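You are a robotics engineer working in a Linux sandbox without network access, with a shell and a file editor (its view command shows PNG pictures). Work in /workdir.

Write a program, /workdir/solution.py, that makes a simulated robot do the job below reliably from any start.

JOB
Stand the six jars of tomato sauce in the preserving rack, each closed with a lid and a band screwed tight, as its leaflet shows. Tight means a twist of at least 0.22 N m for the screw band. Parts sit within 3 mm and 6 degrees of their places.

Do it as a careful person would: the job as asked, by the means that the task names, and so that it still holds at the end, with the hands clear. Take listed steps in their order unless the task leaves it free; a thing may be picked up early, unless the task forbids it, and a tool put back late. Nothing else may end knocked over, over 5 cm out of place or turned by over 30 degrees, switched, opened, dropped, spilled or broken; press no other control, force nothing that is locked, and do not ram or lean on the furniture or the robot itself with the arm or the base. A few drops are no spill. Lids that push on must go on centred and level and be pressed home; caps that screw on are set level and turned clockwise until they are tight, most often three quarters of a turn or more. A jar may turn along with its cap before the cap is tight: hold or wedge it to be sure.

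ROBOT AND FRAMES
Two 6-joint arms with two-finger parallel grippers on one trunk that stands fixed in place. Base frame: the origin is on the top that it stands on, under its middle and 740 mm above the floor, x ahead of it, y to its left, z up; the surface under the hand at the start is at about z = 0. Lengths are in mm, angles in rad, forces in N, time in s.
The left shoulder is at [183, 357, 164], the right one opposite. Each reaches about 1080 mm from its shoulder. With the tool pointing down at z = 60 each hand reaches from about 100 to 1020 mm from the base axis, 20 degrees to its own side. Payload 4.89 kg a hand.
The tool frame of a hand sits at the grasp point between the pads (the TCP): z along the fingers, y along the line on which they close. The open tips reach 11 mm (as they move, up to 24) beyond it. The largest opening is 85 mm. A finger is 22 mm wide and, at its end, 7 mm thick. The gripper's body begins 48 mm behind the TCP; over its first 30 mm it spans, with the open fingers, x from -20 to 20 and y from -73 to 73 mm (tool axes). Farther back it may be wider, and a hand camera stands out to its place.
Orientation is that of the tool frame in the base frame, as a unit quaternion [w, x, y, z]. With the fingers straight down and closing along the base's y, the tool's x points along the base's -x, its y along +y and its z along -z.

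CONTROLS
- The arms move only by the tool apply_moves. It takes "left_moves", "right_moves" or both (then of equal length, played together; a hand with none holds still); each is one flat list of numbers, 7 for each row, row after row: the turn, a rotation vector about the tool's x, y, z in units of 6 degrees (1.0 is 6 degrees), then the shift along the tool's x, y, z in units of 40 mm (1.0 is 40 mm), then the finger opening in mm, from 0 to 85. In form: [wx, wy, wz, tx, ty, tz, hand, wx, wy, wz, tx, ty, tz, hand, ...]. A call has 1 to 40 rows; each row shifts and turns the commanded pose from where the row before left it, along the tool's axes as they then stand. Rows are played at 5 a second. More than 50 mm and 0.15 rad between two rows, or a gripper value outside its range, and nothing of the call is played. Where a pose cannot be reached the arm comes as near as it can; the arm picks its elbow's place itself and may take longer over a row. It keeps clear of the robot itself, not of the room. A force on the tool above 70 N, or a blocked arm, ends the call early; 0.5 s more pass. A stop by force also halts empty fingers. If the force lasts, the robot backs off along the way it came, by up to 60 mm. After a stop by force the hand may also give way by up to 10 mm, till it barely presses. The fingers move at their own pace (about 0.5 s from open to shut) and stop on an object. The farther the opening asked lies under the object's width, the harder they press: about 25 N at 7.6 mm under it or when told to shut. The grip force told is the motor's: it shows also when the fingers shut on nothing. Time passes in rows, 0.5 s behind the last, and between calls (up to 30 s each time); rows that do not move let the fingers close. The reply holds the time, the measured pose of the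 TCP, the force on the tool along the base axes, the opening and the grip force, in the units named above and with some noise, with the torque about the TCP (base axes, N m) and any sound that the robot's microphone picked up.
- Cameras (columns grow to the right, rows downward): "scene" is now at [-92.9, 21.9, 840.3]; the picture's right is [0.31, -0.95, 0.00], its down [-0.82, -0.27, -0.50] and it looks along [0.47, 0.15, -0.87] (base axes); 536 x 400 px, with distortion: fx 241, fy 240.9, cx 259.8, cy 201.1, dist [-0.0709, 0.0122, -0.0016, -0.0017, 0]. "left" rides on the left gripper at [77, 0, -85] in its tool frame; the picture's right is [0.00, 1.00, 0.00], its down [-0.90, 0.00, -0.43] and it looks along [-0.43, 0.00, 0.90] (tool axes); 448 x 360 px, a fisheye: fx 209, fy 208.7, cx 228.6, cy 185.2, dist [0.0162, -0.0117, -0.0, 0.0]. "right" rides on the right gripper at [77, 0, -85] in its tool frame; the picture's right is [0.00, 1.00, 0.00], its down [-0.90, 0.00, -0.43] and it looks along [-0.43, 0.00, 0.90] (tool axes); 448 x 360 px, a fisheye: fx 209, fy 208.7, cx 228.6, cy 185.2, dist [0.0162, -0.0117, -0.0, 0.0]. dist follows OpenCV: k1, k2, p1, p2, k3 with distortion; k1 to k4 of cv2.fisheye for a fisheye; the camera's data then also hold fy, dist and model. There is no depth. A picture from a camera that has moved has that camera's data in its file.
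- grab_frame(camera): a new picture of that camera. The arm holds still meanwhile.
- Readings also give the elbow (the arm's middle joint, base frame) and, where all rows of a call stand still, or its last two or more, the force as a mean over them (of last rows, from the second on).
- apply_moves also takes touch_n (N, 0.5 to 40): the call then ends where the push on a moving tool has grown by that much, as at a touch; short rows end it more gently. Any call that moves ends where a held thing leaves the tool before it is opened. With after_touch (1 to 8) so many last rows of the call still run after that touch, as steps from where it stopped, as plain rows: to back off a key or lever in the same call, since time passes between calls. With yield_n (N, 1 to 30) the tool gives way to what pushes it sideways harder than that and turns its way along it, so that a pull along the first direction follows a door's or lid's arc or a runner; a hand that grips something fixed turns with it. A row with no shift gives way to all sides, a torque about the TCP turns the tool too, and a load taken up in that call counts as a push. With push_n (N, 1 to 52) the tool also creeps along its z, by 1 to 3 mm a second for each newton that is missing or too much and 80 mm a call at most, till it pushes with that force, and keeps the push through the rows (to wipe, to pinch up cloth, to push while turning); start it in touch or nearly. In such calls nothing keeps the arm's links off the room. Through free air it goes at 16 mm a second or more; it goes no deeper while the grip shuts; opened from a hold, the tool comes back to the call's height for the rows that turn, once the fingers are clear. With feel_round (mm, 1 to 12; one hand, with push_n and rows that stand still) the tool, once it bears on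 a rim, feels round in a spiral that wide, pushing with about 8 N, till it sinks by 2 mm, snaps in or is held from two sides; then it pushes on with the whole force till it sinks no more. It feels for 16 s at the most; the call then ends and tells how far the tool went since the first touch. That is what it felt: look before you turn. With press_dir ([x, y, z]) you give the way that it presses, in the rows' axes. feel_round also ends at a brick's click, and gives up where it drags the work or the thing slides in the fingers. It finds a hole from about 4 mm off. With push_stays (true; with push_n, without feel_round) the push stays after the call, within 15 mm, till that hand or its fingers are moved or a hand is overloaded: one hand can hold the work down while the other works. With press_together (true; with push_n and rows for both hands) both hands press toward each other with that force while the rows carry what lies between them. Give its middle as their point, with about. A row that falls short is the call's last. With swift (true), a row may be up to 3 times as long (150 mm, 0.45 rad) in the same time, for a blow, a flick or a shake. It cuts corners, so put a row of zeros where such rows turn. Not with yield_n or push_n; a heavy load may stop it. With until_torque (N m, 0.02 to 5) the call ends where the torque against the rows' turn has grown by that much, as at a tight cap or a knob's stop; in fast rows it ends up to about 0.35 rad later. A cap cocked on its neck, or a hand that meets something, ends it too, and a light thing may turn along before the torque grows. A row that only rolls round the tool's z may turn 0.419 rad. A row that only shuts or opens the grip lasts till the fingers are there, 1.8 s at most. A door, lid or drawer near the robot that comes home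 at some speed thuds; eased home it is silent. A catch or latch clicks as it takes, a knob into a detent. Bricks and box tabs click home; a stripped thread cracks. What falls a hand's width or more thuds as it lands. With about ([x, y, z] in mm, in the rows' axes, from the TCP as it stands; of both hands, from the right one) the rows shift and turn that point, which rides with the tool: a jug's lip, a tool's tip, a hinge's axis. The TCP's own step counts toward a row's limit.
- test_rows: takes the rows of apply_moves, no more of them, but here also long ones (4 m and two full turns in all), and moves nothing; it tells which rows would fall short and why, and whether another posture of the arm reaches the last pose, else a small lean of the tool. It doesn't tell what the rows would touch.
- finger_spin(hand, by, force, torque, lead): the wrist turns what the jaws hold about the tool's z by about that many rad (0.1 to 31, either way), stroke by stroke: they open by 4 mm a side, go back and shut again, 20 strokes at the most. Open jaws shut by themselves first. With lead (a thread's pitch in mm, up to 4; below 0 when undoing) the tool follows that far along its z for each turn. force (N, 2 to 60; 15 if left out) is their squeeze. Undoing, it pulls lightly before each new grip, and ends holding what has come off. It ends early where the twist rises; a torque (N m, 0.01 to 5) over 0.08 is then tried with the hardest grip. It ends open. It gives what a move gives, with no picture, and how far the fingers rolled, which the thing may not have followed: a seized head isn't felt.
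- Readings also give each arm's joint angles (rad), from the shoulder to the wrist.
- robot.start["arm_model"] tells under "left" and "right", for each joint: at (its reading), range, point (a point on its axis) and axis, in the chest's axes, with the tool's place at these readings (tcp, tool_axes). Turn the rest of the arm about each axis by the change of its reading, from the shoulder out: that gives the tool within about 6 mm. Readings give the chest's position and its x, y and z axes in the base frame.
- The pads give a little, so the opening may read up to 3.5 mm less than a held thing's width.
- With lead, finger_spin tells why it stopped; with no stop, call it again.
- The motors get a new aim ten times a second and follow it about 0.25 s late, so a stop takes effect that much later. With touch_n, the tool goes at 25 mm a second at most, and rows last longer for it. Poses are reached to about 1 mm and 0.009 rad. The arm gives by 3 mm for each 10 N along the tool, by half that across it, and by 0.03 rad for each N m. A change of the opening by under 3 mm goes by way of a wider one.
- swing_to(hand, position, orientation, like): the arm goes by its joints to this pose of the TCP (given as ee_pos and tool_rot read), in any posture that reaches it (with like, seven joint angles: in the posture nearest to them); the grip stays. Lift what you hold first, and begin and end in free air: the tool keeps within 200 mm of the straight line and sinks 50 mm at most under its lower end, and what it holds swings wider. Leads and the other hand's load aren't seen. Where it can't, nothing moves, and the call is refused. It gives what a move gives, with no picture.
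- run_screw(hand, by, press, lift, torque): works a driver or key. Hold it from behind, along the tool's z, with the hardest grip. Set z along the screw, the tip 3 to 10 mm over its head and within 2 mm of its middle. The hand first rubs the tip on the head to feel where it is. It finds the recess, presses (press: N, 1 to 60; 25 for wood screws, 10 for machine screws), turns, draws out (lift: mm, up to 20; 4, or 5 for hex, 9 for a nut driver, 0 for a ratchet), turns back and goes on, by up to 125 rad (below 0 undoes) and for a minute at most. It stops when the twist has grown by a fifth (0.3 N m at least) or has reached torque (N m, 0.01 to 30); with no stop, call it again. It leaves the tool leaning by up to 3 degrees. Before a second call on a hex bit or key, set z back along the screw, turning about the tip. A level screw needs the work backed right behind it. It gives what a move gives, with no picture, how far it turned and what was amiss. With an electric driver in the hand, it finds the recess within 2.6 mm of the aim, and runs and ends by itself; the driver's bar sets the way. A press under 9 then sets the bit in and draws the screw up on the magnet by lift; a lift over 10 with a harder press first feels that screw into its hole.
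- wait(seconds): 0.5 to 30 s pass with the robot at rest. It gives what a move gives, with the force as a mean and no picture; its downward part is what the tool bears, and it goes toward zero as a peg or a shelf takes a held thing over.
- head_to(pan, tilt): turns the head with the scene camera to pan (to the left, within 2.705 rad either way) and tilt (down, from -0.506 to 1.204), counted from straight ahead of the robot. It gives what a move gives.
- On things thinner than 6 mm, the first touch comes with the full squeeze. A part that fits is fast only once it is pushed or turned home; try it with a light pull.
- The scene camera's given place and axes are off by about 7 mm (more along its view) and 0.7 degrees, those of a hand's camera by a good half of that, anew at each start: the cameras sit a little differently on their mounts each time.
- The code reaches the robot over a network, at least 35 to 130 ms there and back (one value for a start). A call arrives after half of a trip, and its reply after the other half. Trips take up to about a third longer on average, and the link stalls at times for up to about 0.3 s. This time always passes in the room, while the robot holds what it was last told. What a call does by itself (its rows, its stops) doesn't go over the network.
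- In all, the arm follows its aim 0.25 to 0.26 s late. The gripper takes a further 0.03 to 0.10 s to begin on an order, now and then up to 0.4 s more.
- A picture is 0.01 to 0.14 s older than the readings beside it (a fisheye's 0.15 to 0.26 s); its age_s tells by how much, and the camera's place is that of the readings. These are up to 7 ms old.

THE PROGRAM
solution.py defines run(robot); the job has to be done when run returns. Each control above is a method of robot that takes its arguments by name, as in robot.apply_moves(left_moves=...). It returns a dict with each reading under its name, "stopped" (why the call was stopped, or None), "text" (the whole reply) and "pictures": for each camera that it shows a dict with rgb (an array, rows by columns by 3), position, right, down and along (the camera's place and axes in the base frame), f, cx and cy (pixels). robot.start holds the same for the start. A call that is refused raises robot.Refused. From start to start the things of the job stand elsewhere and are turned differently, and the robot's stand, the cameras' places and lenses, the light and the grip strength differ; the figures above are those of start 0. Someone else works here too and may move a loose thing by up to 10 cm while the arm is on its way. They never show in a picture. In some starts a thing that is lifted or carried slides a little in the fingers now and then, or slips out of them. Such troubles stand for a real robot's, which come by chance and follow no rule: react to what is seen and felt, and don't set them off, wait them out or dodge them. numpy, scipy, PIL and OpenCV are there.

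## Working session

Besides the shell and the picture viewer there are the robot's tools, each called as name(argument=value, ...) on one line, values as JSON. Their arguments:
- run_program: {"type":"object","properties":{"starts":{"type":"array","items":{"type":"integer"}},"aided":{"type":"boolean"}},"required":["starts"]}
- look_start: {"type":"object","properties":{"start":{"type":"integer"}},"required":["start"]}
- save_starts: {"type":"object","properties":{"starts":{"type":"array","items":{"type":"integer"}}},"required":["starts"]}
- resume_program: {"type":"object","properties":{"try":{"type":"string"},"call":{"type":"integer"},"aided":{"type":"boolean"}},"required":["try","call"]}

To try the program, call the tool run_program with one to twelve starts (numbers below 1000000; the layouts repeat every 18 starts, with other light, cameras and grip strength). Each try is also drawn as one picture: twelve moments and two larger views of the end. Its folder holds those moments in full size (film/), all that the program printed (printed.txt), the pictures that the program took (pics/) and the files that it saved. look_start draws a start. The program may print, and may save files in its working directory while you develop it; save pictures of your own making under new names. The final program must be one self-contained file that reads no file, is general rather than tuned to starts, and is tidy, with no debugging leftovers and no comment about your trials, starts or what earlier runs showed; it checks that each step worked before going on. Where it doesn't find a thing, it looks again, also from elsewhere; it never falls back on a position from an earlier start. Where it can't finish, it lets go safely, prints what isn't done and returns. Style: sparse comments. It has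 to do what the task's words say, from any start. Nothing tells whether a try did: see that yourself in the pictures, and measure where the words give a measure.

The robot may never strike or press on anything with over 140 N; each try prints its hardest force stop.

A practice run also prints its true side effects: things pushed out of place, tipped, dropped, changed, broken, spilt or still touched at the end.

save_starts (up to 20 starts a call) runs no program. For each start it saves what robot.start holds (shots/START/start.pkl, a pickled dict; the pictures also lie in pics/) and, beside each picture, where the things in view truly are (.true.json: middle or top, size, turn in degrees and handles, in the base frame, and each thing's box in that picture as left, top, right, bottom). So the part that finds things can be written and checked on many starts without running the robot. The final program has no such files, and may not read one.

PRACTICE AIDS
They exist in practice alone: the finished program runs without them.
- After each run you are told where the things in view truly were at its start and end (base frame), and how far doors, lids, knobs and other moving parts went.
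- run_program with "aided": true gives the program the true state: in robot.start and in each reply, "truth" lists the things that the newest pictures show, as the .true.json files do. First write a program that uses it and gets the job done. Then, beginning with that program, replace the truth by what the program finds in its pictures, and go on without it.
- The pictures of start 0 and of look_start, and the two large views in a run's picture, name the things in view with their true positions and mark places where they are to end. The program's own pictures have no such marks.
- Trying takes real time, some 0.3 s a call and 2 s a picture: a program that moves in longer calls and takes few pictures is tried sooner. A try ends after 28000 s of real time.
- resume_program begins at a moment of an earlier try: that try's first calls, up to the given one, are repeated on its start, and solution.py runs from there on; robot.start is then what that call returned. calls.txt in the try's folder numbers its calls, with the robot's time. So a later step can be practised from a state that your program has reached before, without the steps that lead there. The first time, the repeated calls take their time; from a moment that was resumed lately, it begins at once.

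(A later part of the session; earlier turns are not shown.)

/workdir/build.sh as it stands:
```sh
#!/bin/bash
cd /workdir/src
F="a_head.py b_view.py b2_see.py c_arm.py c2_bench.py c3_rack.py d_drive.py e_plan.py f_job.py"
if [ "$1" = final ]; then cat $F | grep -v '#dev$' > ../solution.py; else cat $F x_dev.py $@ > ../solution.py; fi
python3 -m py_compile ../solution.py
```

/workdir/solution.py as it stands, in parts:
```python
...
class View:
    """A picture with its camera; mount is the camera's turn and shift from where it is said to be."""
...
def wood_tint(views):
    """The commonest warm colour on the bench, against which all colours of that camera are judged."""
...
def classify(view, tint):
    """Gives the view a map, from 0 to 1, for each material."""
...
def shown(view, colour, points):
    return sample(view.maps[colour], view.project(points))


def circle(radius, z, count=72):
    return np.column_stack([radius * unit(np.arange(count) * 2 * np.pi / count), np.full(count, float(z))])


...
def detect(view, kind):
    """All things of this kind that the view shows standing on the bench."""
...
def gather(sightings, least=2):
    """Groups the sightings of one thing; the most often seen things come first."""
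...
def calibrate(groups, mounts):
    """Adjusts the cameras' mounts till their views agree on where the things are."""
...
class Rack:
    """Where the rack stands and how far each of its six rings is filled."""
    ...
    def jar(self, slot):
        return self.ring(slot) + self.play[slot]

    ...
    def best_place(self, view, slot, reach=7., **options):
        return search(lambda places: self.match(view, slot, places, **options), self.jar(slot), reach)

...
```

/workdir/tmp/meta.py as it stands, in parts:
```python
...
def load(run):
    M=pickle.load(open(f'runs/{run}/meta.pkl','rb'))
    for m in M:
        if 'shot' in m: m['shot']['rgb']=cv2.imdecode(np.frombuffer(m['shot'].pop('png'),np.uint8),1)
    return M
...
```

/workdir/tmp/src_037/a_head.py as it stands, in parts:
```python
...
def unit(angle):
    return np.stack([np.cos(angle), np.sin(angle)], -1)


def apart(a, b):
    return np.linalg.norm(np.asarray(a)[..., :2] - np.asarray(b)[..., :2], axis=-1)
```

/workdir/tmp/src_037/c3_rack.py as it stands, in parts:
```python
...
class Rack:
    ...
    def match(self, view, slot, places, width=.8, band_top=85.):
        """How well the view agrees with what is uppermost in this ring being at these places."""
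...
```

run_program(starts=[82,83,84,85,86,87,88,89,90,92])

```text
start 82: the program ran to its end; ended at 1172 s after 877 calls; force stops 0; side effects: none; picture: runs/037_start82/film.png
truly, at the start (base frame, mm): preserving rack middle [333.0, 50.0, 52.0], turned -97.0 degrees; sauce jar middle [137.0, 220.0, 35.0], turned -60.0 degrees; jar lid middle [496.0, -129.0, 8.0], turned 171.0 degrees; sauce jar middle [237.0, 387.0, 35.0], turned -163.0 degrees; jar lid middle [345.0, -109.0, 8.0], turned -96.0 degrees; sauce jar middle [477.0, 216.0, 35.0], turned -90.0 degrees; jar lid middle [422.0, -137.0, 8.0], turned -93.0 degrees; sauce jar middle [223.0, 243.0, 35.0], turned -76.0 degrees; jar lid middle [151.0, -309.0, 8.0], turned 180.0 degrees; sauce jar middle [345.0, 282.0, 35.0], turned -39.0 degrees; jar lid middle [276.0, -126.0, 8.0], turned -100.0 degrees; sauce jar middle [466.0, 310.0, 35.0], turned -156.0 degrees; jar lid middle [379.0, -219.0, 8.0], turned -133.0 degrees; screw band middle [361.0, 370.0, 11.0], turned -117.0 degrees; screw band middle [346.0, 477.0, 11.0], turned 165.0 degrees; screw band middle [504.0, 393.0, 11.0], turned 109.0 degrees
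truly, at the end (base frame, mm): preserving rack middle [335.0, 51.0, 52.0], turned -98.0 degrees; sauce jar middle [273.0, 27.0, 39.0], turned 69.0 degrees; jar lid middle [397.0, 78.0, 75.0], turned 33.0 degrees; sauce jar middle [387.0, 8.0, 39.0], turned 96.0 degrees; jar lid middle [274.0, 26.0, 75.0], turned 4.0 degrees; sauce jar middle [397.0, 78.0, 39.0], turned 94.0 degrees; jar lid middle [387.0, 7.0, 75.0], turned 136.0 degrees; sauce jar middle [343.0, 118.0, 39.0], turned 44.0 degrees; jar lid middle [282.0, 94.0, 75.0], turned -176.0 degrees; sauce jar middle [281.0, 94.0, 39.0], turned 163.0 degrees; jar lid middle [326.0, -15.0, 75.0], turned 38.0 degrees; sauce jar middle [325.0, -15.0, 39.0], turned -51.0 degrees; jar lid middle [344.0, 118.0, 75.0], turned -72.0 degrees; screw band middle [343.0, 118.0, 74.0], turned 47.0 degrees; screw band middle [325.0, -15.0, 74.0], turned 120.0 degrees; screw band middle [397.0, 78.0, 74.0], turned 132.0 degrees
The band in ring 4 is tight at 0.26 N m.
The band in ring 6 is tight at 0.29 N m.
The band in ring 2 is tight at 0.28 N m.
The band in ring 1 is tight at 0.25 N m.
a band is not where it was put; looking again
The band in ring 5 is tight at 0.31 N m.
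The band in ring 3 is tight at 0.28 N m.
All six jars stand in the rack, closed and tight.

start 83: the program ran to its end; ended at 1249 s after 938 calls; force stops 1, the hardest at 70 N; side effects: none; picture: runs/037_start83/film.png
truly, at the start (base frame, mm): preserving rack middle [390.0, 61.0, 52.0], turned -89.0 degrees; sauce jar middle [170.0, 219.0, 35.0], turned 63.0 degrees; jar lid middle [309.0, -95.0, 8.0], turned -1.0 degrees; sauce jar middle [213.0, 437.0, 35.0], turned -88.0 degrees; jar lid middle [210.0, -319.0, 8.0], turned -64.0 degrees; sauce jar middle [617.0, 391.0, 35.0], turned -173.0 degrees; jar lid middle [561.0, -278.0, 8.0], turned -152.0 degrees; sauce jar middle [311.0, 472.0, 35.0], turned 171.0 degrees; jar lid middle [458.0, -284.0, 8.0], turned 15.0 degrees; sauce jar middle [443.0, 257.0, 35.0], turned 66.0 degrees; jar lid middle [207.0, -144.0, 8.0], turned -112.0 degrees; sauce jar middle [375.0, 383.0, 35.0], turned -11.0 degrees; jar lid middle [297.0, -194.0, 8.0], turned 167.0 degrees; screw band middle [186.0, 327.0, 11.0], turned -88.0 degrees; screw band middle [483.0, 355.0, 11.0], turned -17.0 degrees; screw band middle [502.0, 486.0, 11.0], turned 52.0 degrees
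truly, at the end (base frame, mm): preserving rack middle [396.0, 62.0, 52.0], turned -89.0 degrees; sauce jar middle [338.0, 29.0, 39.0], turned 9.0 degrees; jar lid middle [396.0, -5.0, 75.0], turned 22.0 degrees; sauce jar middle [397.0, -5.0, 39.0], turned -93.0 degrees; jar lid middle [395.0, 129.0, 75.0], turned 74.0 degrees; sauce jar middle [455.0, 27.0, 39.0], turned -36.0 degrees; jar lid middle [339.0, 29.0, 75.0], turned 107.0 degrees; sauce jar middle [336.0, 94.0, 39.0], turned 35.0 degrees; jar lid middle [455.0, 28.0, 75.0], turned -145.0 degrees; sauce jar middle [394.0, 130.0, 39.0], turned -155.0 degrees; jar lid middle [337.0, 94.0, 76.0], turned 168.0 degrees; sauce jar middle [456.0, 96.0, 39.0], turned -152.0 degrees; jar lid middle [456.0, 95.0, 75.0], turned 133.0 degrees; screw band middle [397.0, -5.0, 74.0], turned -8.0 degrees; screw band middle [394.0, 130.0, 74.0], turned -20.0 degrees; screw band middle [456.0, 96.0, 74.0], turned 175.0 degrees
the jar does not go into its place; looking again
The band in ring 4 is tight at 0.26 N m.
The band in ring 1 is tight at 0.25 N m.
The band in ring 5 is tight at 0.28 N m.
The band in ring 3 is tight at 0.27 N m.
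The band in ring 2 is tight at 0.31 N m.
The band in ring 6 is tight at 0.30 N m.
All six jars stand in the rack, closed and tight.

start 84: the program ran to its end; ended at 937 s after 744 calls; force stops 0; side effects: none; picture: runs/037_start84/film.png
truly, at the start (base frame, mm): preserving rack middle [311.0, 36.0, 52.0], turned -99.0 degrees; sauce jar middle [218.0, 205.0, 35.0], turned -65.0 degrees; jar lid middle [235.0, -331.0, 8.0], turned 46.0 degrees; sauce jar middle [85.0, 271.0, 35.0], turned 145.0 degrees; jar lid middle [147.0, -129.0, 8.0], turned 154.0 degrees; sauce jar middle [415.0, 401.0, 35.0], turned 134.0 degrees; jar lid middle [299.0, -117.0, 8.0], turned -92.0 degrees; sauce jar middle [299.0, 498.0, 35.0], turned 177.0 degrees; jar lid middle [567.0, -244.0, 8.0], turned 129.0 degrees; sauce jar middle [324.0, 217.0, 35.0], turned 157.0 degrees; jar lid middle [274.0, -257.0, 8.0], turned -80.0 degrees; sauce jar middle [399.0, 298.0, 35.0], turned 81.0 degrees; jar lid middle [529.0, -172.0, 8.0], turned 84.0 degrees; screw band middle [257.0, 337.0, 11.0], turned 12.0 degrees; screw band middle [96.0, 218.0, 11.0], turned -65.0 degrees; screw band middle [435.0, 492.0, 11.0], turned -37.0 degrees
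truly, at the end (base frame, mm): preserving rack middle [311.0, 36.0, 52.0], turned -99.0 degrees; sauce jar middle [258.0, 80.0, 39.0], turned -14.0 degrees; jar lid middle [235.0, -331.0, 8.0], turned 46.0 degrees; sauce jar middle [366.0, -7.0, 39.0], turned -164.0 degrees; jar lid middle [147.0, -129.0, 8.0], turned 154.0 degrees; sauce jar middle [521.0, 266.0, 26.0], turned 31.0 degrees; jar lid middle [299.0, -117.0, 8.0], turned -92.0 degrees; sauce jar middle [302.0, -32.0, 39.0], turned 78.0 degrees; jar lid middle [567.0, -244.0, 8.0], turned 129.0 degrees; sauce jar middle [322.0, 104.0, 39.0], turned 163.0 degrees; jar lid middle [274.0, -257.0, 8.0], turned -80.0 degrees; sauce jar middle [376.0, 62.0, 39.0], turned 12.0 degrees; jar lid middle [529.0, -172.0, 8.0], turned 84.0 degrees; screw band middle [257.0, 337.0, 11.0], turned 12.0 degrees; screw band middle [96.0, 218.0, 11.0], turned -65.0 degrees; screw band middle [435.0, 492.0, 11.0], turned -37.0 degrees
the jar has slipped in the fingers; looking again
the left arm was stopped: stopped in row 11 (left hand): the held thing left the tool; the commanded pose is now the measured one; looking again
the right arm was stopped: stopped in row 3 (right hand): the held thing left the tool; the commanded pose is now the measured one; looking again
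a jar is no longer where it was; looking again
a jar is no longer between the fingers; looking again
no loose jar is to be seen; looking again
no loose jar is to be seen; looking again
no loose jar is to be seen; looking again
no loose jar is to be seen; looking again
a jar is no longer where it was; looking again
the fingers have missed a jar; looking again
the fingers have missed a jar; looking again
the fingers have missed a jar; looking again
Giving up: no further step succeeds
Not done - jars to stand in the rack: 1, lids to lay on: 6, lids to press home: 6, bands to put on: 6, bands to tighten: 6.

start 85: the program ran to its end; ended at 1029 s after 797 calls; force stops 0; side effects: none; picture: runs/037_start85/film.png
truly, at the start (base frame, mm): preserving rack middle [367.0, 249.0, 52.0], turned -94.0 degrees; sauce jar middle [194.0, 344.0, 35.0], turned -98.0 degrees; jar lid middle [190.0, -24.0, 8.0], turned -15.0 degrees; sauce jar middle [312.0, 426.0, 35.0], turned -53.0 degrees; jar lid middle [232.0, 73.0, 8.0], turned -78.0 degrees; sauce jar middle [312.0, 554.0, 35.0], turned -73.0 degrees; jar lid middle [449.0, 87.0, 8.0], turned -90.0 degrees; sauce jar middle [476.0, 413.0, 35.0], turned -177.0 degrees; jar lid middle [576.0, -35.0, 8.0], turned 133.0 degrees; sauce jar middle [158.0, 486.0, 35.0], turned -24.0 degrees; jar lid middle [104.0, -65.0, 8.0], turned 178.0 degrees; sauce jar middle [443.0, 523.0, 35.0], turned -62.0 degrees; jar lid middle [466.0, 17.0, 8.0], turned 105.0 degrees; screw band middle [482.0, 644.0, 11.0], turned 7.0 degrees; screw band middle [387.0, 649.0, 11.0], turned 3.0 degrees; screw band middle [536.0, 563.0, 11.0], turned 158.0 degrees
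truly, at the end (base frame, mm): preserving rack middle [377.0, 248.0, 52.0], turned -94.0 degrees; sauce jar middle [314.0, 218.0, 39.0], turned 26.0 degrees; jar lid middle [382.0, 316.0, 75.0], turned 35.0 degrees; sauce jar middle [320.0, 286.0, 39.0], turned 2.0 degrees; jar lid middle [313.0, 218.0, 75.0], turned 46.0 degrees; sauce jar middle [381.0, 317.0, 39.0], turned -127.0 degrees; jar lid middle [370.0, 182.0, 75.0], turned 88.0 degrees; sauce jar middle [437.0, 278.0, 39.0], turned 109.0 degrees; jar lid middle [320.0, 285.0, 75.0], turned 174.0 degrees; sauce jar middle [431.0, 211.0, 39.0], turned -102.0 degrees; jar lid middle [437.0, 278.0, 75.0], turned 13.0 degrees; sauce jar middle [370.0, 181.0, 39.0], turned 27.0 degrees; jar lid middle [432.0, 211.0, 75.0], turned 25.0 degrees; screw band middle [437.0, 278.0, 74.0], turned 40.0 degrees; screw band middle [320.0, 286.0, 74.0], turned -96.0 degrees; screw band middle [381.0, 317.0, 74.0], turned -144.0 degrees
The band in ring 5 is tight at 0.33 N m.
The band in ring 2 is tight at 0.32 N m.
The band in ring 4 is tight at 0.28 N m.
The band in ring 6 is tight at 0.31 N m.
The band in ring 3 is tight at 0.30 N m.
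The band in ring 1 is tight at 0.27 N m.
All six jars stand in the rack, closed and tight.

start 86: the program ran to its end; ended at 1058 s after 786 calls; force stops 0; side effects: none; picture: runs/037_start86/film.png
truly, at the start (base frame, mm): preserving rack middle [284.0, 142.0, 52.0], turned -94.0 degrees; sauce jar middle [237.0, 472.0, 35.0], turned -10.0 degrees; jar lid middle [234.0, -109.0, 8.0], turned 178.0 degrees; sauce jar middle [474.0, 383.0, 35.0], turned -36.0 degrees; jar lid middle [84.0, 149.0, 8.0], turned 76.0 degrees; sauce jar middle [72.0, 247.0, 35.0], turned 5.0 degrees; jar lid middle [393.0, -25.0, 8.0], turned -176.0 degrees; sauce jar middle [207.0, 305.0, 35.0], turned 121.0 degrees; jar lid middle [286.0, -21.0, 8.0], turned -89.0 degrees; sauce jar middle [358.0, 313.0, 35.0], turned 94.0 degrees; jar lid middle [373.0, -105.0, 8.0], turned 166.0 degrees; sauce jar middle [373.0, 391.0, 35.0], turned -85.0 degrees; jar lid middle [91.0, -126.0, 8.0], turned 10.0 degrees; screw band middle [347.0, 525.0, 11.0], turned 14.0 degrees; screw band middle [175.0, 580.0, 11.0], turned -121.0 degrees; screw band middle [530.0, 508.0, 11.0], turned 51.0 degrees
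truly, at the end (base frame, mm): preserving rack middle [285.0, 142.0, 52.0], turned -95.0 degrees; sauce jar middle [279.0, 73.0, 39.0], turned 129.0 degrees; jar lid middle [228.0, 180.0, 75.0], turned -122.0 degrees; sauce jar middle [340.0, 103.0, 39.0], turned 167.0 degrees; jar lid middle [224.0, 114.0, 75.0], turned -124.0 degrees; sauce jar middle [224.0, 114.0, 39.0], turned -105.0 degrees; jar lid middle [279.0, 73.0, 75.0], turned 37.0 degrees; sauce jar middle [228.0, 179.0, 39.0], turned -58.0 degrees; jar lid middle [341.0, 103.0, 75.0], turned -157.0 degrees; sauce jar middle [290.0, 211.0, 39.0], turned 31.0 degrees; jar lid middle [346.0, 172.0, 75.0], turned 62.0 degrees; sauce jar middle [346.0, 173.0, 39.0], turned 50.0 degrees; jar lid middle [290.0, 211.0, 75.0], turned -39.0 degrees; screw band middle [290.0, 211.0, 74.0], turned -177.0 degrees; screw band middle [346.0, 173.0, 74.0], turned -24.0 degrees; screw band middle [228.0, 179.0, 74.0], turned -133.0 degrees
The band in ring 6 is tight at 0.32 N m.
The band in ring 5 is tight at 0.28 N m.
The band in ring 2 is tight at 0.29 N m.
The band in ring 3 is tight at 0.31 N m.
The band in ring 1 is tight at 0.25 N m.
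The band in ring 4 is tight at 0.29 N m.
All six jars stand in the rack, closed and tight.

start 87: the program ran to its end; ended at 1155 s after 864 calls; force stops 0; side effects: none; picture: runs/037_start87/film.png
truly, at the start (base frame, mm): preserving rack middle [377.0, 50.0, 52.0], turned -98.0 degrees; sauce jar middle [323.0, 409.0, 35.0], turned -162.0 degrees; jar lid middle [391.0, -118.0, 8.0], turned 124.0 degrees; sauce jar middle [352.0, 318.0, 35.0], turned -67.0 degrees; jar lid middle [481.0, -169.0, 8.0], turned 169.0 degrees; sauce jar middle [447.0, 229.0, 35.0], turned -126.0 degrees; jar lid middle [254.0, -200.0, 8.0], turned -19.0 degrees; sauce jar middle [197.0, 188.0, 35.0], turned -17.0 degrees; jar lid middle [137.0, 73.0, 8.0], turned -138.0 degrees; sauce jar middle [312.0, 232.0, 35.0], turned -96.0 degrees; jar lid middle [371.0, -214.0, 8.0], turned -61.0 degrees; sauce jar middle [145.0, 304.0, 35.0], turned -50.0 degrees; jar lid middle [260.0, -313.0, 8.0], turned 70.0 degrees; screw band middle [201.0, 436.0, 11.0], turned -103.0 degrees; screw band middle [404.0, 406.0, 11.0], turned -5.0 degrees; screw band middle [581.0, 417.0, 11.0], turned 88.0 degrees
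truly, at the end (base frame, mm): preserving rack middle [379.0, 50.0, 52.0], turned -99.0 degrees; sauce jar middle [431.0, 7.0, 39.0], turned -17.0 degrees; jar lid middle [430.0, 6.0, 75.0], turned -18.0 degrees; sauce jar middle [441.0, 76.0, 39.0], turned 26.0 degrees; jar lid middle [369.0, -17.0, 75.0], turned -76.0 degrees; sauce jar middle [390.0, 116.0, 39.0], turned -42.0 degrees; jar lid middle [389.0, 116.0, 75.0], turned 108.0 degrees; sauce jar middle [370.0, -16.0, 39.0], turned 100.0 degrees; jar lid middle [318.0, 27.0, 75.0], turned 49.0 degrees; sauce jar middle [327.0, 93.0, 39.0], turned 159.0 degrees; jar lid middle [442.0, 76.0, 75.0], turned 115.0 degrees; sauce jar middle [317.0, 27.0, 39.0], turned 93.0 degrees; jar lid middle [327.0, 93.0, 75.0], turned -49.0 degrees; screw band middle [327.0, 93.0, 74.0], turned -148.0 degrees; screw band middle [390.0, 116.0, 74.0], turned -30.0 degrees; screw band middle [441.0, 76.0, 74.0], turned 57.0 degrees
a lid is no longer between the fingers; looking again
The band in ring 4 is tight at 0.27 N m.
The band in ring 6 is tight at 0.26 N m.
The band in ring 2 is tight at 0.26 N m.
The band in ring 1 is tight at 0.25 N m.
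The band in ring 3 is tight at 0.30 N m.
The band in ring 5 is tight at 0.28 N m.
All six jars stand in the rack, closed and tight.

start 88: the program ran to its end; ended at 1011 s after 781 calls; force stops 0; side effects: none; picture: runs/037_start88/film.png
truly, at the start (base frame, mm): preserving rack middle [359.0, -48.0, 52.0], turned -100.0 degrees; sauce jar middle [273.0, 137.0, 35.0], turned 116.0 degrees; jar lid middle [161.0, -323.0, 8.0], turned 44.0 degrees; sauce jar middle [393.0, 121.0, 35.0], turned -79.0 degrees; jar lid middle [385.0, -304.0, 8.0], turned -114.0 degrees; sauce jar middle [478.0, 124.0, 35.0], turned 83.0 degrees; jar lid middle [365.0, -225.0, 8.0], turned -174.0 degrees; sauce jar middle [296.0, 353.0, 35.0], turned 120.0 degrees; jar lid middle [288.0, -277.0, 8.0], turned -76.0 degrees; sauce jar middle [386.0, 224.0, 35.0], turned -90.0 degrees; jar lid middle [535.0, -395.0, 8.0], turned -22.0 degrees; sauce jar middle [160.0, 76.0, 35.0], turned 105.0 degrees; jar lid middle [444.0, -227.0, 8.0], turned -107.0 degrees; screw band middle [388.0, 404.0, 11.0], turned 46.0 degrees; screw band middle [114.0, 247.0, 11.0], turned -44.0 degrees; screw band middle [451.0, 306.0, 11.0], turned -33.0 degrees
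truly, at the end (base frame, mm): preserving rack middle [361.0, -47.0, 52.0], turned -101.0 degrees; sauce jar middle [308.0, -3.0, 39.0], turned 87.0 degrees; jar lid middle [308.0, -4.0, 75.0], turned 61.0 degrees; sauce jar middle [372.0, 20.0, 39.0], turned 60.0 degrees; jar lid middle [296.0, -71.0, 75.0], turned 21.0 degrees; sauce jar middle [424.0, -25.0, 39.0], turned -107.0 degrees; jar lid middle [350.0, -114.0, 75.0], turned 35.0 degrees; sauce jar middle [412.0, -91.0, 39.0], turned -67.0 degrees; jar lid middle [424.0, -25.0, 75.0], turned -129.0 degrees; sauce jar middle [295.0, -70.0, 39.0], turned -68.0 degrees; jar lid middle [372.0, 19.0, 75.0], turned 162.0 degrees; sauce jar middle [350.0, -114.0, 39.0], turned -136.0 degrees; jar lid middle [411.0, -90.0, 75.0], turned 173.0 degrees; screw band middle [308.0, -3.0, 74.0], turned 158.0 degrees; screw band middle [424.0, -25.0, 74.0], turned 88.0 degrees; screw band middle [372.0, 20.0, 74.0], turned 22.0 degrees
The band in ring 2 is tight at 0.27 N m.
The band in ring 6 is tight at 0.28 N m.
The band in ring 4 is tight at 0.26 N m.
The band in ring 3 is tight at 0.26 N m.
The band in ring 1 is tight at 0.26 N m.
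The band in ring 5 is tight at 0.28 N m.
All six jars stand in the rack, closed and tight.

start 89: the program ran to its end; ended at 1080 s after 796 calls; force stops 1, the hardest at 86 N; side effects: none; picture: runs/037_start89/film.png
truly, at the start (base frame, mm): preserving rack middle [297.0, 92.0, 52.0], turned -95.0 degrees; sauce jar middle [242.0, 448.0, 35.0], turned -49.0 degrees; jar lid middle [147.0, -1.0, 8.0], turned -78.0 degrees; sauce jar middle [358.0, 453.0, 35.0], turned -54.0 degrees; jar lid middle [208.0, -88.0, 8.0], turned 80.0 degrees; sauce jar middle [396.0, 258.0, 35.0], turned -107.0 degrees; jar lid middle [275.0, -81.0, 8.0], turned -71.0 degrees; sauce jar middle [145.0, 258.0, 35.0], turned 118.0 degrees; jar lid middle [346.0, -137.0, 8.0], turned 71.0 degrees; sauce jar middle [296.0, 271.0, 35.0], turned -106.0 degrees; jar lid middle [504.0, -141.0, 8.0], turned -104.0 degrees; sauce jar middle [388.0, 346.0, 35.0], turned -67.0 degrees; jar lid middle [98.0, -148.0, 8.0], turned 134.0 degrees; screw band middle [231.0, 566.0, 11.0], turned 10.0 degrees; screw band middle [225.0, 351.0, 11.0], turned -102.0 degrees; screw band middle [468.0, 458.0, 11.0], turned 8.0 degrees
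truly, at the end (base frame, mm): preserving rack middle [299.0, 92.0, 52.0], turned -95.0 degrees; sauce jar middle [353.0, 53.0, 39.0], turned 112.0 degrees; jar lid middle [243.0, 131.0, 75.0], turned 55.0 degrees; sauce jar middle [293.0, 26.0, 39.0], turned -15.0 degrees; jar lid middle [239.0, 64.0, 75.0], turned -86.0 degrees; sauce jar middle [360.0, 120.0, 39.0], turned 80.0 degrees; jar lid middle [293.0, 27.0, 75.0], turned -48.0 degrees; sauce jar middle [239.0, 65.0, 39.0], turned -18.0 degrees; jar lid middle [354.0, 54.0, 75.0], turned -98.0 degrees; sauce jar middle [306.0, 161.0, 39.0], turned 172.0 degrees; jar lid middle [360.0, 120.0, 75.0], turned -127.0 degrees; sauce jar middle [243.0, 132.0, 39.0], turned -36.0 degrees; jar lid middle [305.0, 162.0, 75.0], turned -8.0 degrees; screw band middle [243.0, 132.0, 74.0], turned -162.0 degrees; screw band middle [353.0, 53.0, 74.0], turned 64.0 degrees; screw band middle [360.0, 120.0, 74.0], turned 134.0 degrees
The band in ring 4 is tight at 0.31 N m.
The band in ring 1 is tight at 0.28 N m.
The band in ring 5 is tight at 0.24 N m.
The band in ring 2 is tight at 0.30 N m.
The band in ring 6 is tight at 0.25 N m.
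The band in ring 3 is tight at 0.27 N m.
All six jars stand in the rack, closed and tight.

start 90: the program ran to its end; ended at 977 s after 746 calls; force stops 0; side effects: none; picture: runs/037_start90/film.png
truly, at the start (base frame, mm): preserving rack middle [381.0, 253.0, 52.0], turned -84.0 degrees; sauce jar middle [426.0, 538.0, 35.0], turned -74.0 degrees; jar lid middle [413.0, 0.0, 8.0], turned -2.0 degrees; sauce jar middle [213.0, 394.0, 35.0], turned 19.0 degrees; jar lid middle [194.0, 232.0, 8.0], turned -125.0 degrees; sauce jar middle [570.0, 617.0, 35.0], turned -170.0 degrees; jar lid middle [369.0, 100.0, 8.0], turned -85.0 degrees; sauce jar middle [318.0, 581.0, 35.0], turned 2.0 degrees; jar lid middle [257.0, -100.0, 8.0], turned 98.0 degrees; sauce jar middle [107.0, 550.0, 35.0], turned 172.0 degrees; jar lid middle [522.0, -55.0, 8.0], turned 15.0 degrees; sauce jar middle [619.0, 513.0, 35.0], turned 8.0 degrees; jar lid middle [393.0, -161.0, 8.0], turned -91.0 degrees; screw band middle [357.0, 709.0, 11.0], turned 159.0 degrees; screw band middle [446.0, 696.0, 11.0], turned 32.0 degrees; screw band middle [466.0, 447.0, 11.0], turned 110.0 degrees
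truly, at the end (base frame, mm): preserving rack middle [383.0, 252.0, 52.0], turned -84.0 degrees; sauce jar middle [437.0, 292.0, 39.0], turned -178.0 degrees; jar lid middle [444.0, 224.0, 75.0], turned -80.0 degrees; sauce jar middle [327.0, 214.0, 39.0], turned 179.0 degrees; jar lid middle [320.0, 280.0, 75.0], turned -148.0 degrees; sauce jar middle [389.0, 184.0, 39.0], turned -59.0 degrees; jar lid middle [388.0, 184.0, 75.0], turned 131.0 degrees; sauce jar middle [320.0, 280.0, 39.0], turned -50.0 degrees; jar lid middle [327.0, 214.0, 75.0], turned -56.0 degrees; sauce jar middle [444.0, 225.0, 39.0], turned 20.0 degrees; jar lid middle [374.0, 320.0, 75.0], turned 146.0 degrees; sauce jar middle [375.0, 319.0, 39.0], turned 35.0 degrees; jar lid middle [436.0, 293.0, 75.0], turned 1.0 degrees; screw band middle [437.0, 292.0, 74.0], turned -119.0 degrees; screw band middle [444.0, 225.0, 74.0], turned -99.0 degrees; screw band middle [375.0, 319.0, 74.0], turned 52.0 degrees
The band in ring 6 is tight at 0.28 N m.
The band in ring 3 is tight at 0.25 N m.
The band in ring 5 is tight at 0.30 N m.
The band in ring 1 is tight at 0.28 N m.
The band in ring 2 is tight at 0.30 N m.
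The band in ring 4 is tight at 0.27 N m.
All six jars stand in the rack, closed and tight.

start 92: the program ran to its end; ended at 1175 s after 875 calls; force stops 0; side effects: none; picture: runs/037_start92/film.png
truly, at the start (base frame, mm): preserving rack middle [310.0, -51.0, 52.0], turned 12.0 degrees; sauce jar middle [272.0, 111.0, 35.0], turned -92.0 degrees; jar lid middle [474.0, -142.0, 8.0], turned 25.0 degrees; sauce jar middle [433.0, 140.0, 35.0], turned 2.0 degrees; jar lid middle [64.0, -153.0, 8.0], turned 156.0 degrees; sauce jar middle [522.0, 324.0, 35.0], turned -176.0 degrees; jar lid middle [346.0, -256.0, 8.0], turned 79.0 degrees; sauce jar middle [317.0, 202.0, 35.0], turned 1.0 degrees; jar lid middle [291.0, -423.0, 8.0], turned -107.0 degrees; sauce jar middle [126.0, 152.0, 35.0], turned -26.0 degrees; jar lid middle [231.0, -220.0, 8.0], turned 51.0 degrees; sauce jar middle [495.0, -57.0, 35.0], turned 2.0 degrees; jar lid middle [475.0, -279.0, 8.0], turned -145.0 degrees; screw band middle [223.0, 301.0, 11.0], turned -57.0 degrees; screw band middle [432.0, 383.0, 11.0], turned 9.0 degrees; screw band middle [465.0, 226.0, 11.0], turned 30.0 degrees
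truly, at the end (base frame, mm): preserving rack middle [232.0, -61.0, 52.0], turned 12.0 degrees; sauce jar middle [297.0, -45.0, 39.0], turned 163.0 degrees; jar lid middle [298.0, -45.0, 75.0], turned 11.0 degrees; sauce jar middle [165.0, -76.0, 39.0], turned -105.0 degrees; jar lid middle [166.0, -76.0, 75.0], turned 124.0 degrees; sauce jar middle [252.0, 5.0, 39.0], turned 31.0 degrees; jar lid middle [277.0, -112.0, 75.0], turned -66.0 degrees; sauce jar middle [185.0, -10.0, 39.0], turned -43.0 degrees; jar lid middle [185.0, -10.0, 75.0], turned 69.0 degrees; sauce jar middle [211.0, -126.0, 39.0], turned 162.0 degrees; jar lid middle [210.0, -127.0, 75.0], turned -133.0 degrees; sauce jar middle [278.0, -112.0, 39.0], turned 96.0 degrees; jar lid middle [251.0, 6.0, 75.0], turned -149.0 degrees; screw band middle [165.0, -76.0, 74.0], turned 158.0 degrees; screw band middle [185.0, -10.0, 74.0], turned 153.0 degrees; screw band middle [297.0, -45.0, 74.0], turned 174.0 degrees
a band is not where it was put; looking again
a band is not where it was put; looking again
The band in ring 1 is tight at 0.30 N m.
The band in ring 6 is tight at 0.26 N m.
The band in ring 5 is tight at 0.27 N m.
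The band in ring 3 is tight at 0.27 N m.
The band in ring 2 is tight at 0.27 N m.
The band in ring 4 is tight at 0.27 N m.
All six jars stand in the rack, closed and tight.
```

View /workdir/runs/037_start84/film.png

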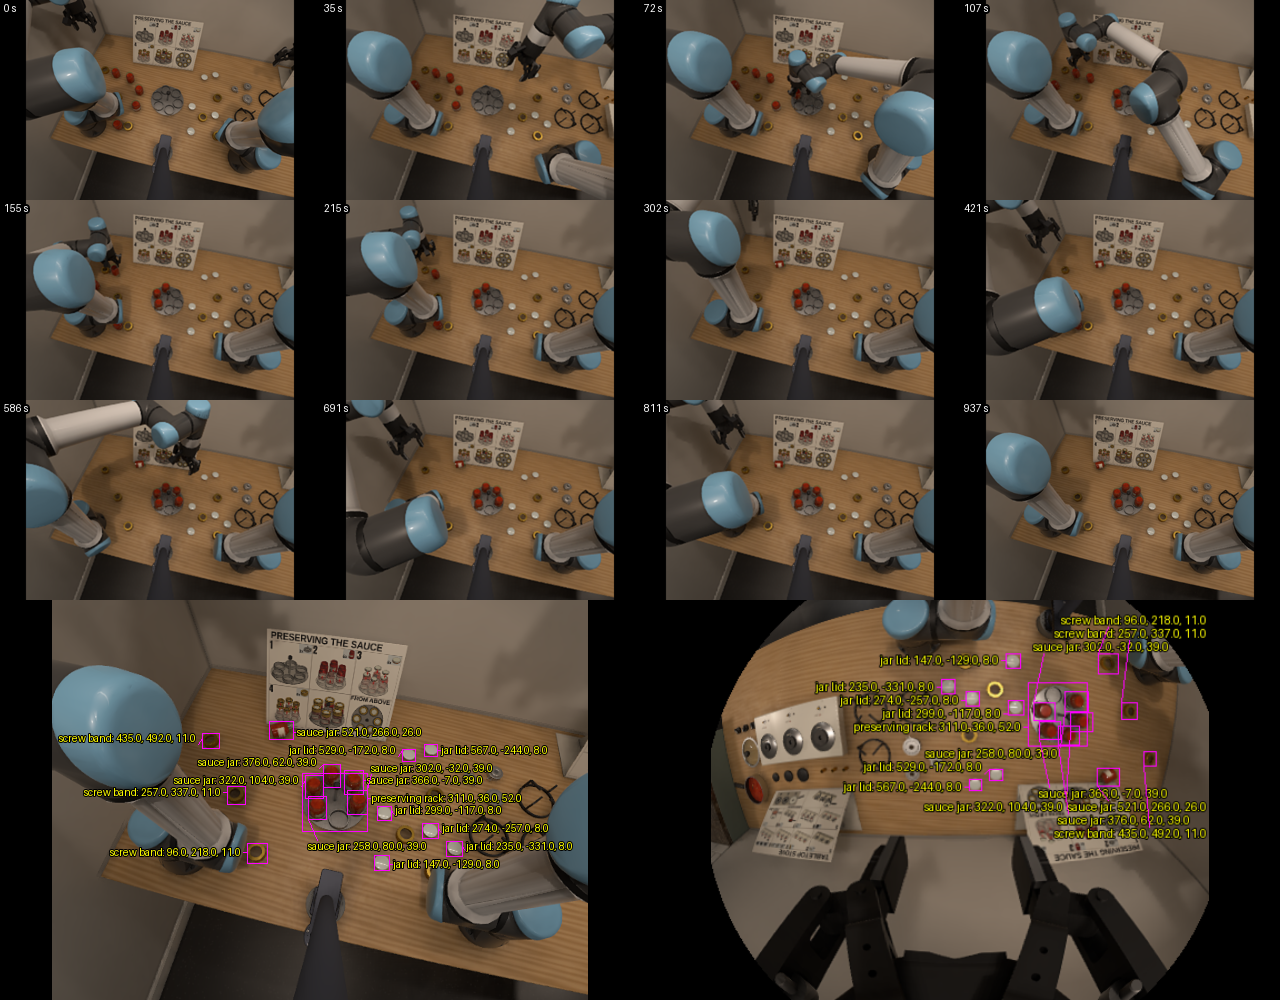

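View /workdir/runs/037_start92/film.png

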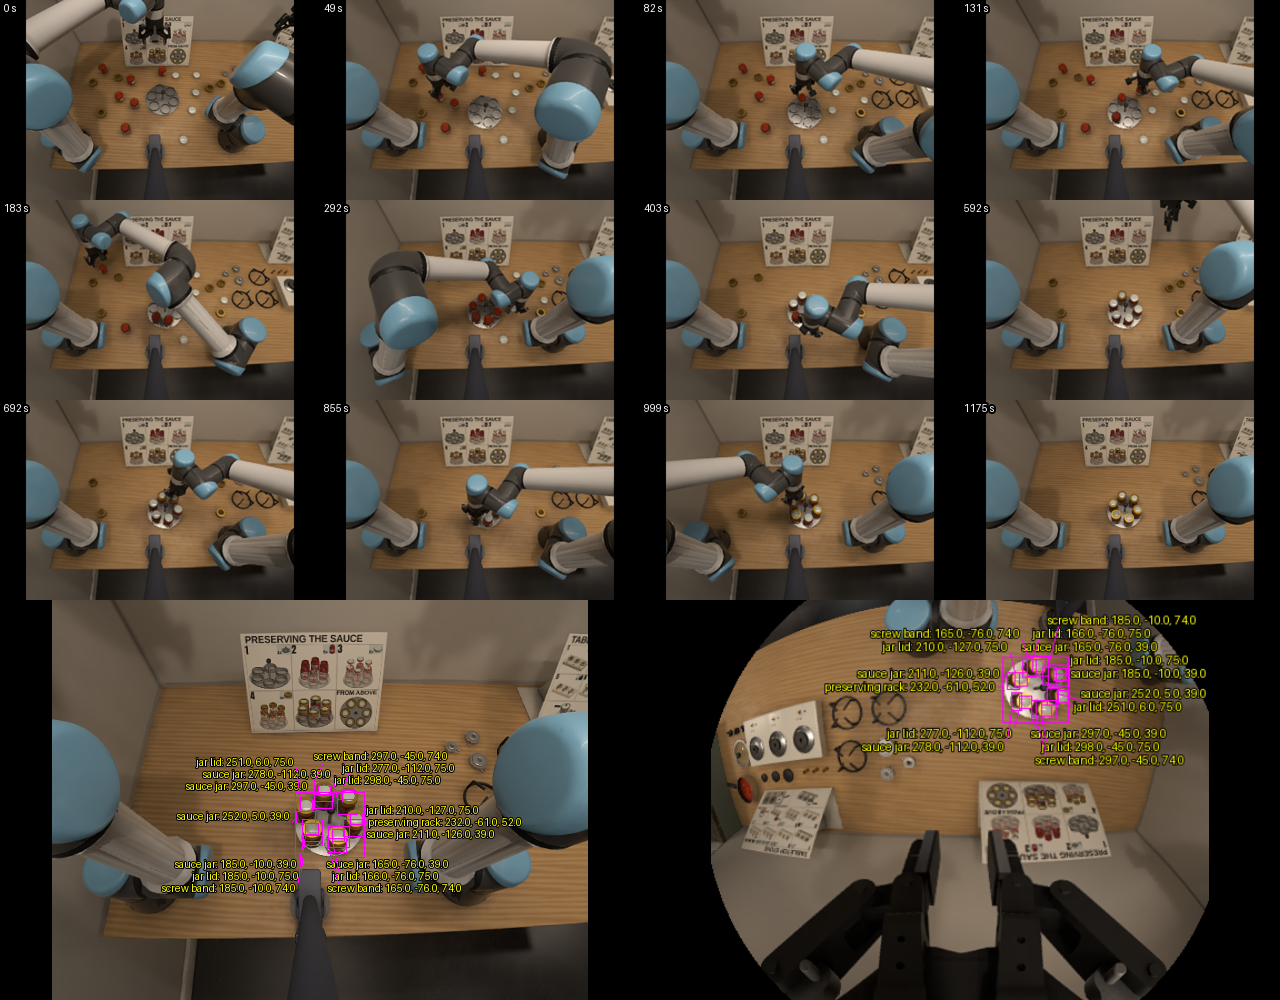

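```bash
cd /workdir; cat > tmp/pics.py <<'E'
import glob,json,sys,cv2,numpy as np
def listing(run):
    L=[l.split() for l in open(f'/workdir/runs/{run}/calls.txt') if 'grab_frame' in l]
    P=sorted([f for f in glob.glob(f'/workdir/runs/{run}/pics/*.json') if not f.split('/')[-1].startswith('000')],key=lambda f:int(f.split('/')[-1].split('_')[0]))
    return [(int(l[0]),float(l[1]),p[:-5],json.load(open(p))) for l,p in zip(L,P)]
def sheet(run,calls,cols=4,scale=.7,out='/workdir/tmp/m1.png'):
    I=[]
    for c,t,p,j in listing(run):
        if c in calls:
            im=cv2.resize(cv2.imread(p+'.png'),None,fx=scale,fy=scale,interpolation=cv2.INTER_AREA); cv2.putText(im,f'{c} {t:.0f}s',(3,14),0,.5,(0,255,255),1); I.append(im)
    while len(I)%cols: I.append(I[0]*0)
    cv2.imwrite(out,np.vstack([np.hstack(I[i:i+cols]) for i in range(0,len(I),cols)]))
if __name__=='__main__':
    a,b=(int(sys.argv[2]),int(sys.argv[3])) if len(sys.argv)>2 else (0,9999)
    print(*['%d(%.0fs %s %d,%d,%d)'%(c,t,p.split('_')[-1][0],*j['position']) for c,t,p,j in listing(sys.argv[1]) if a<=c<=b and j['position'][2]<400])
E
python3 tmp/pics.py 037_start84 0 420; echo; python3 tmp/pics.py 037_start92 0 620
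```

```text
38(50s r 315,203,220) 43(55s r 284,152,183) 53(64s r 318,96,181) 65(79s r 267,197,219) 70(83s r 253,140,183) 79(93s r 289,119,180) 90(108s r 388,282,219) 95(112s r 360,232,184) 104(122s r 357,109,182) 119(144s l 398,399,218) 124(148s l 338,382,182) 175(214s l 396,394,221) 180(219s l 353,348,180) 227(278s r 501,272,221) 232(282s r 441,272,182) 281(346s r 531,274,220) 323(401s r 503,260,219) 328(405s r 455,231,183) 372(462s l 310,36,355) 376(467s l 282,495,217) 381(476s l 224,479,181) 392(492s l 301,-22,177) 404(507s l 84,277,247) 409(511s l 87,274,208) 418(523s l 417,-49,208)

38(50s r 262,96,219) 43(55s r 234,45,185) 52(64s r 325,6,181) 57(69s r 310,-50,355) 61(73s r 291,-48,181) 72(86s r 308,187,220) 77(91s r 279,135,184) 86(101s r 187,-17,180) 97(115s r 481,-65,220) 102(120s r 427,-94,183) 111(131s r 315,-76,181) 122(146s r 420,128,219) 127(150s r 379,84,184) 138(163s r 158,-81,260) 151(180s r 467,269,221) 156(184s r 468,271,184) 167(198s r 218,41,179) 182(219s l 124,154,248) 187(223s l 125,153,209) 196(236s l 273,-151,284) 206(250s l 337,-242,217) 211(254s l 308,-190,135) 222(266s l 272,-106,196) 235(282s l 218,-207,218) 240(286s l 177,-166,135) 249(296s l 214,-117,221) 262(312s l 462,-131,219) 267(317s l 420,-89,133) 276(327s l 291,-47,196) 291(346s l 465,-266,219) 296(350s l 420,-223,135) 307(364s l 248,-2,197) 325(388s r 56,-167,222) 330(393s r 25,-219,135) 339(403s r 148,-124,200) 353(420s r 302,-462,200) 358(425s r 317,-518,116) 369(441s r 89,9,205) 385(461s r 453,213,220) 390(465s r 410,170,139) 399(476s r 291,-47,213) 411(494s r 365,-10,207) 456(554s r 365,-11,209) 500(612s r 367,-8,211) 511(630s r 367,-9,207) 530(659s r 360,-339,219) 535(663s r 309,-308,140) 543(672s r 264,-190,213) 556(692s r 351,-84,207) 567(710s r 353,-84,207) 591(744s r 395,-421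,219) 596(748s r 341,-388,140) 606(763s r 248,-161,213) 617(780s r 282,-94,208)
```

```bash
cd /workdir && python3 - <<'E'
import sys; sys.path.insert(0,'tmp')
from pics import *
sheet('037_start84',(119,124,175,180,227,232,281,323))
sheet('037_start92',(411,456,500),3,1,'/workdir/tmp/m2.png')
E
awk '($1>118 && $1<140) || ($1>174 && $1<192) || ($1>226 && $1<245)' runs/037_start84/calls.txt | sed 's/ s apply_moves//' | tr '\n' ';'
```

```text
119 143.6 s grab_frame;120 144.1 s test_rows;121 145.5;122 146.9;123 147.9;124 147.9 s grab_frame;125 149.6;126 150.6;127 151.6;128 153.5;129 154.7;130 155.1 s test_rows;131 156.9;132 158.4;133 159.8;134 161.3;135 162.8;136 163.9;137 164.0 s test_rows;138 167.6;139 168.6;175 213.8 s grab_frame;176 214.7 s test_rows;177 216.2;178 217.6;179 218.6;180 218.7 s grab_frame;181 220.3;182 221.3;183 222.3;184 223.2;185 224.2;186 225.2;187 226.6;188 226.9 s test_rows;189 229.6;190 231.8;191 233.1;227 278.3 s grab_frame;228 278.4 s test_rows;229 279.8;230 281.2;231 282.2;232 282.3 s grab_frame;233 283.9;234 284.9;235 285.9;236 286.9;237 287.9;238 288.9;239 290.0;240 292.4;241 292.6 s test_rows;242 297.4;243 298.4;244 298.4 s grab_frame;
```

View /workdir/tmp/m1.png

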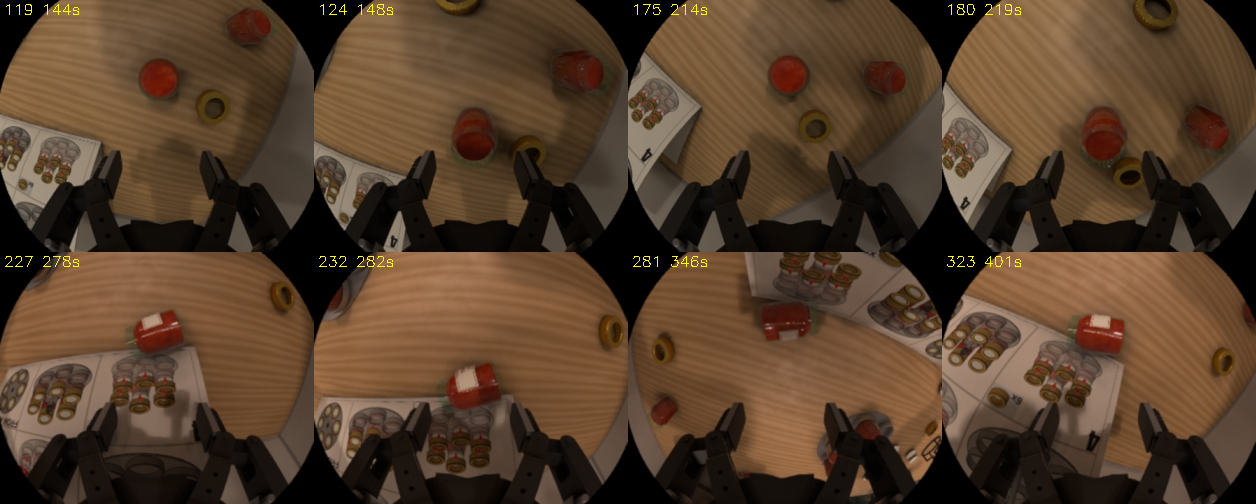

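View /workdir/tmp/m2.png

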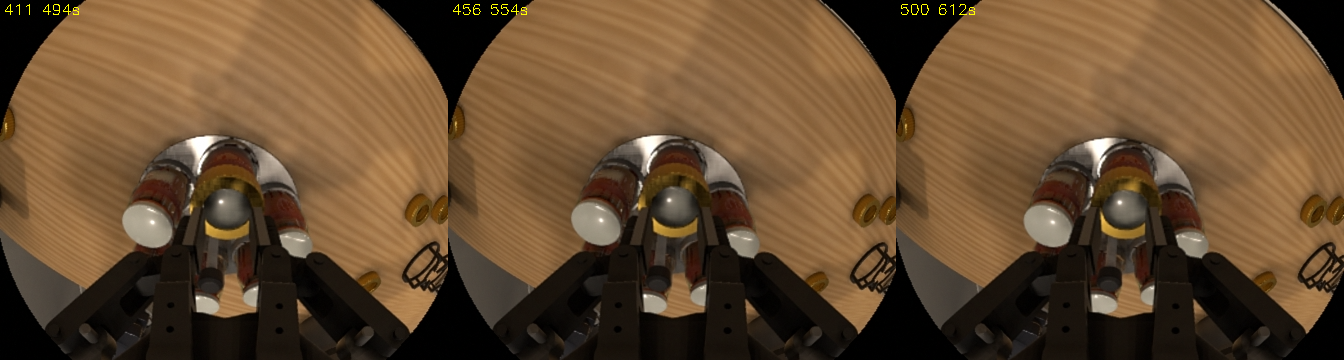

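```bash
cd /workdir && ./build.sh && cp solution.py tmp/devsol.py && cp tmp/final_037.py solution.py && python3 tmp/pics.py 037_start82 640 800 && cat > tmp/off.py <<'E'
import os,sys; os.chdir('/workdir/tmp'); sys.path.insert(0,'/workdir/tmp')
from pics import *
import devsol as S
def view(p,j,mount=np.zeros(6)):
    shot=dict(j); shot['rgb']=cv2.imread(p+'.png')[...,::-1].copy(); return S.View(shot,mount)
def prepared(run,first=8):
    L=listing(run); mounts={'left':np.zeros(6),'right':np.zeros(6)}
    V={c:view(p,j,mounts[p.split('_')[-1]]) for c,t,p,j in L}; cam={c:p.split('_')[-1] for c,t,p,j in L}
    sv=[c for c,t,p,j in L if c<36 and j['position'][2]>400]
    tints={k:S.wood_tint([V[c] for c in sv if cam[c]==k]) for k in mounts}
    def get(c): S.classify(V[c],tints[cam[c]]); return V[c]
    views=[get(c) for c in sv]
    for _ in range(2):
        g=S.gather([s for v in views for k in (*S.STEPS,S.RACK) for s in S.detect(v,k)]); S.calibrate(g,list(mounts.values()))
    return get
E
cd tmp; python3 - <<'E'
from off import *
get=prepared('037_start92')
r=S.Rack(); r.filled=[3,2,2,2,2,2]
for c in (411,456,500,511):
    r.at=np.array([231.,-61,0]); r.turn=np.radians(12); v=get(c)
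    plate=r.at+np.vstack([S.circle(q,4) for q in (50,70,90)])
    print(c,S.shown(v,'wood',plate).mean().round(2),[(lambda a,s:((a-r.jar(0))[:2].round(1),round(float(s),2)))(*r.best_place(v,0,band_top=t)) for t in (85,89,94)])
E
cd ..; grep -h -B1 "band seen" runs/030*/log.txt | grep measure | awk '{print $5,$6}' | python3 -c "
import sys,numpy as np
a=np.array([l.split() for l in sys.stdin],float); print(len(a),np.percentile(a[:,0],[50,90,100]),np.percentile(a[:,1],[0,2,10,50]))"
```

```text
650(846s l 452,22,206) 659(862s l 454,21,206) 685(898s l 334,464,218) 690(903s l 291,422,137) 698(916s l 325,-6,211) 711(935s l 368,-80,205) 752(989s r 392,16,210) 763(1007s r 396,19,207) 773(1020s r 396,20,207) 792(1049s l 247,-274,297) 797(1054s l 217,-224,137)
411 0.16 [(array([-1.9,  0.9]), 0.4), (array([0.5, 1.9]), 0.37), (array([2.3, 4. ]), 0.25)]
456 0.16 [(array([-1.6,  0.7]), 0.45), (array([0.5, 1.6]), 0.45), (array([1.6, 3.5]), 0.27)]
500 0.14 [(array([-2.1,  0.5]), 0.44), (array([0.4, 1.6]), 0.44), (array([1.6, 3.7]), 0.25)]
511 0.13 [(array([-1.4,  1.6]), 0.46), (array([1.2, 2.4]), 0.37), (array([4. , 5.6]), 0.24)]
149 [0.0441  0.06028 0.0899 ] [0.268   0.33056 0.4068  0.479  ]
```

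```bash
cd /workdir/tmp && python3 - <<'E'
import pickle,glob,cv2,numpy as np,re
import devsol as S
from collections import defaultdict
T=defaultdict(list)
for f in sorted(glob.glob('/workdir/runs/030*/meta.pkl')+glob.glob('/workdir/runs/027*/meta.pkl')):
    M=pickle.load(open(f,'rb'))
    for l in open(f[:-8]+'log.txt'):
        m=re.match(r'\d+ c\d+ p(\d+) (seat|band seen) (\d) ',l)
        if not m or 'False' in l: continue
        e=M[int(m[1])]; slot=int(m[3]); at,turn,filled,play=e['rack']
        shot=dict(e['shot']); shot['rgb']=cv2.imdecode(np.frombuffer(shot['png'],np.uint8),1)
        v=S.View(shot,e['mount']); S.classify(v,e['tint'])
        P=np.vstack([S.circle(q,4) for q in (50,70,90)])
        w=lambda c:float(S.shown(v,'wood',c+P).mean())
        # the rack is thought to be where this slot would coincide with a neighbouring ring
        ring=lambda s:at+np.r_[68.5*S.unit(turn+s*np.pi/3),0]
        T[filled[slot]].append((w(at),min(w(at+ring(slot)-ring(slot+k)) for k in (-1,1)),min(w(at-ring(slot)+ring(slot+k)) for k in (-1,1))))
for k,a in sorted(T.items()):
    a=np.array(a); print(k,len(a),np.percentile(a[:,0],[50,90,99,100]).round(2),np.percentile(a[:,1:].min(1),[0,5,25,50]).round(2))
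E
```

```text
0 109 [0.01 0.03 0.05 0.06] [0.   0.03 0.06 0.09]
1 111 [0.02 0.04 0.04 0.05] [0.04 0.05 0.1  0.12]
2 108 [0.02 0.04 0.07 0.08] [0.04 0.05 0.06 0.08]
3 258 [0.05 0.06 0.09 0.14] [0.03 0.05 0.09 0.13]
```

```bash
cd /workdir/tmp && python3 - <<'E'
import pickle,glob,cv2,numpy as np,re
import devsol as S
from collections import defaultdict
T=defaultdict(list); rng=np.random.default_rng(0)
for f in sorted(glob.glob('/workdir/runs/030*/meta.pkl')+glob.glob('/workdir/runs/027*/meta.pkl')):
    M=pickle.load(open(f,'rb'))
    for l in open(f[:-8]+'log.txt'):
        m=re.match(r'\d+ c\d+ p(\d+) (seat) (\d) ',l)
        if not m or 'False' in l: continue
        e=M[int(m[1])]; slot=int(m[3]); at,turn,filled,play=e['rack']
        shot=dict(e['shot']); shot['rgb']=cv2.imdecode(np.frombuffer(shot['png'],np.uint8),1)
        v=S.View(shot,e['mount']); S.classify(v,e['tint'])
        P=np.vstack([S.circle(q,4) for q in (50,70,90)])
        r=S.Rack(); r.turn,r.filled,r.play=turn,filled,play
        for k in range(9):
            d=rng.uniform(15,100) if k else 0; r.at=at+np.r_[d*S.unit(rng.uniform(0,7)),0]
            a,s=r.best_place(v,slot)
            T[filled[slot]].append((d,float(S.shown(v,'wood',r.at+P).mean()),s,S.apart(a,r.jar(slot))))
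for k,a in sorted(T.items()):
    a=np.array(a); t=a[a[:,0]==0]; a=a[a[:,0]>0]; ok=(a[:,2]>.24)&(a[:,3]<6.5)
    print(k,len(a),'true sure',np.percentile(t[:,2],[0,2,10,50]).round(2),'false accepts',ok.sum(),'with plate .15',(ok&(a[:,1]<.15)).sum(),'.25',(ok&(a[:,1]<.25)).sum(), np.round(a[ok][:,[0,2]],2).tolist()[:14])
E
```

```text
0 872 true sure [0.2  0.3  0.52 0.73] false accepts 7 with plate .15 4 .25 5 [[67.31, 0.77], [66.15, 0.32], [62.53, 0.29], [65.72, 0.34], [73.47, 0.27], [84.7, 0.34], [83.0, 0.27]]
1 888 true sure [0.38 0.4  0.46 0.53] false accepts 3 with plate .15 3 .25 3 [[70.21, 0.43], [66.7, 0.45], [71.44, 0.5]]
2 864 true sure [0.29 0.37 0.44 0.52] false accepts 14 with plate .15 7 .25 8 [[91.23, 0.47], [92.14, 0.43], [91.01, 0.25], [67.97, 0.47], [73.41, 0.37], [70.83, 0.65], [66.7, 0.52], [59.51, 0.27], [63.66, 0.44], [84.45, 0.25], [58.43, 0.24], [70.48, 0.74], [67.85, 0.44], [69.84, 0.24]]
```

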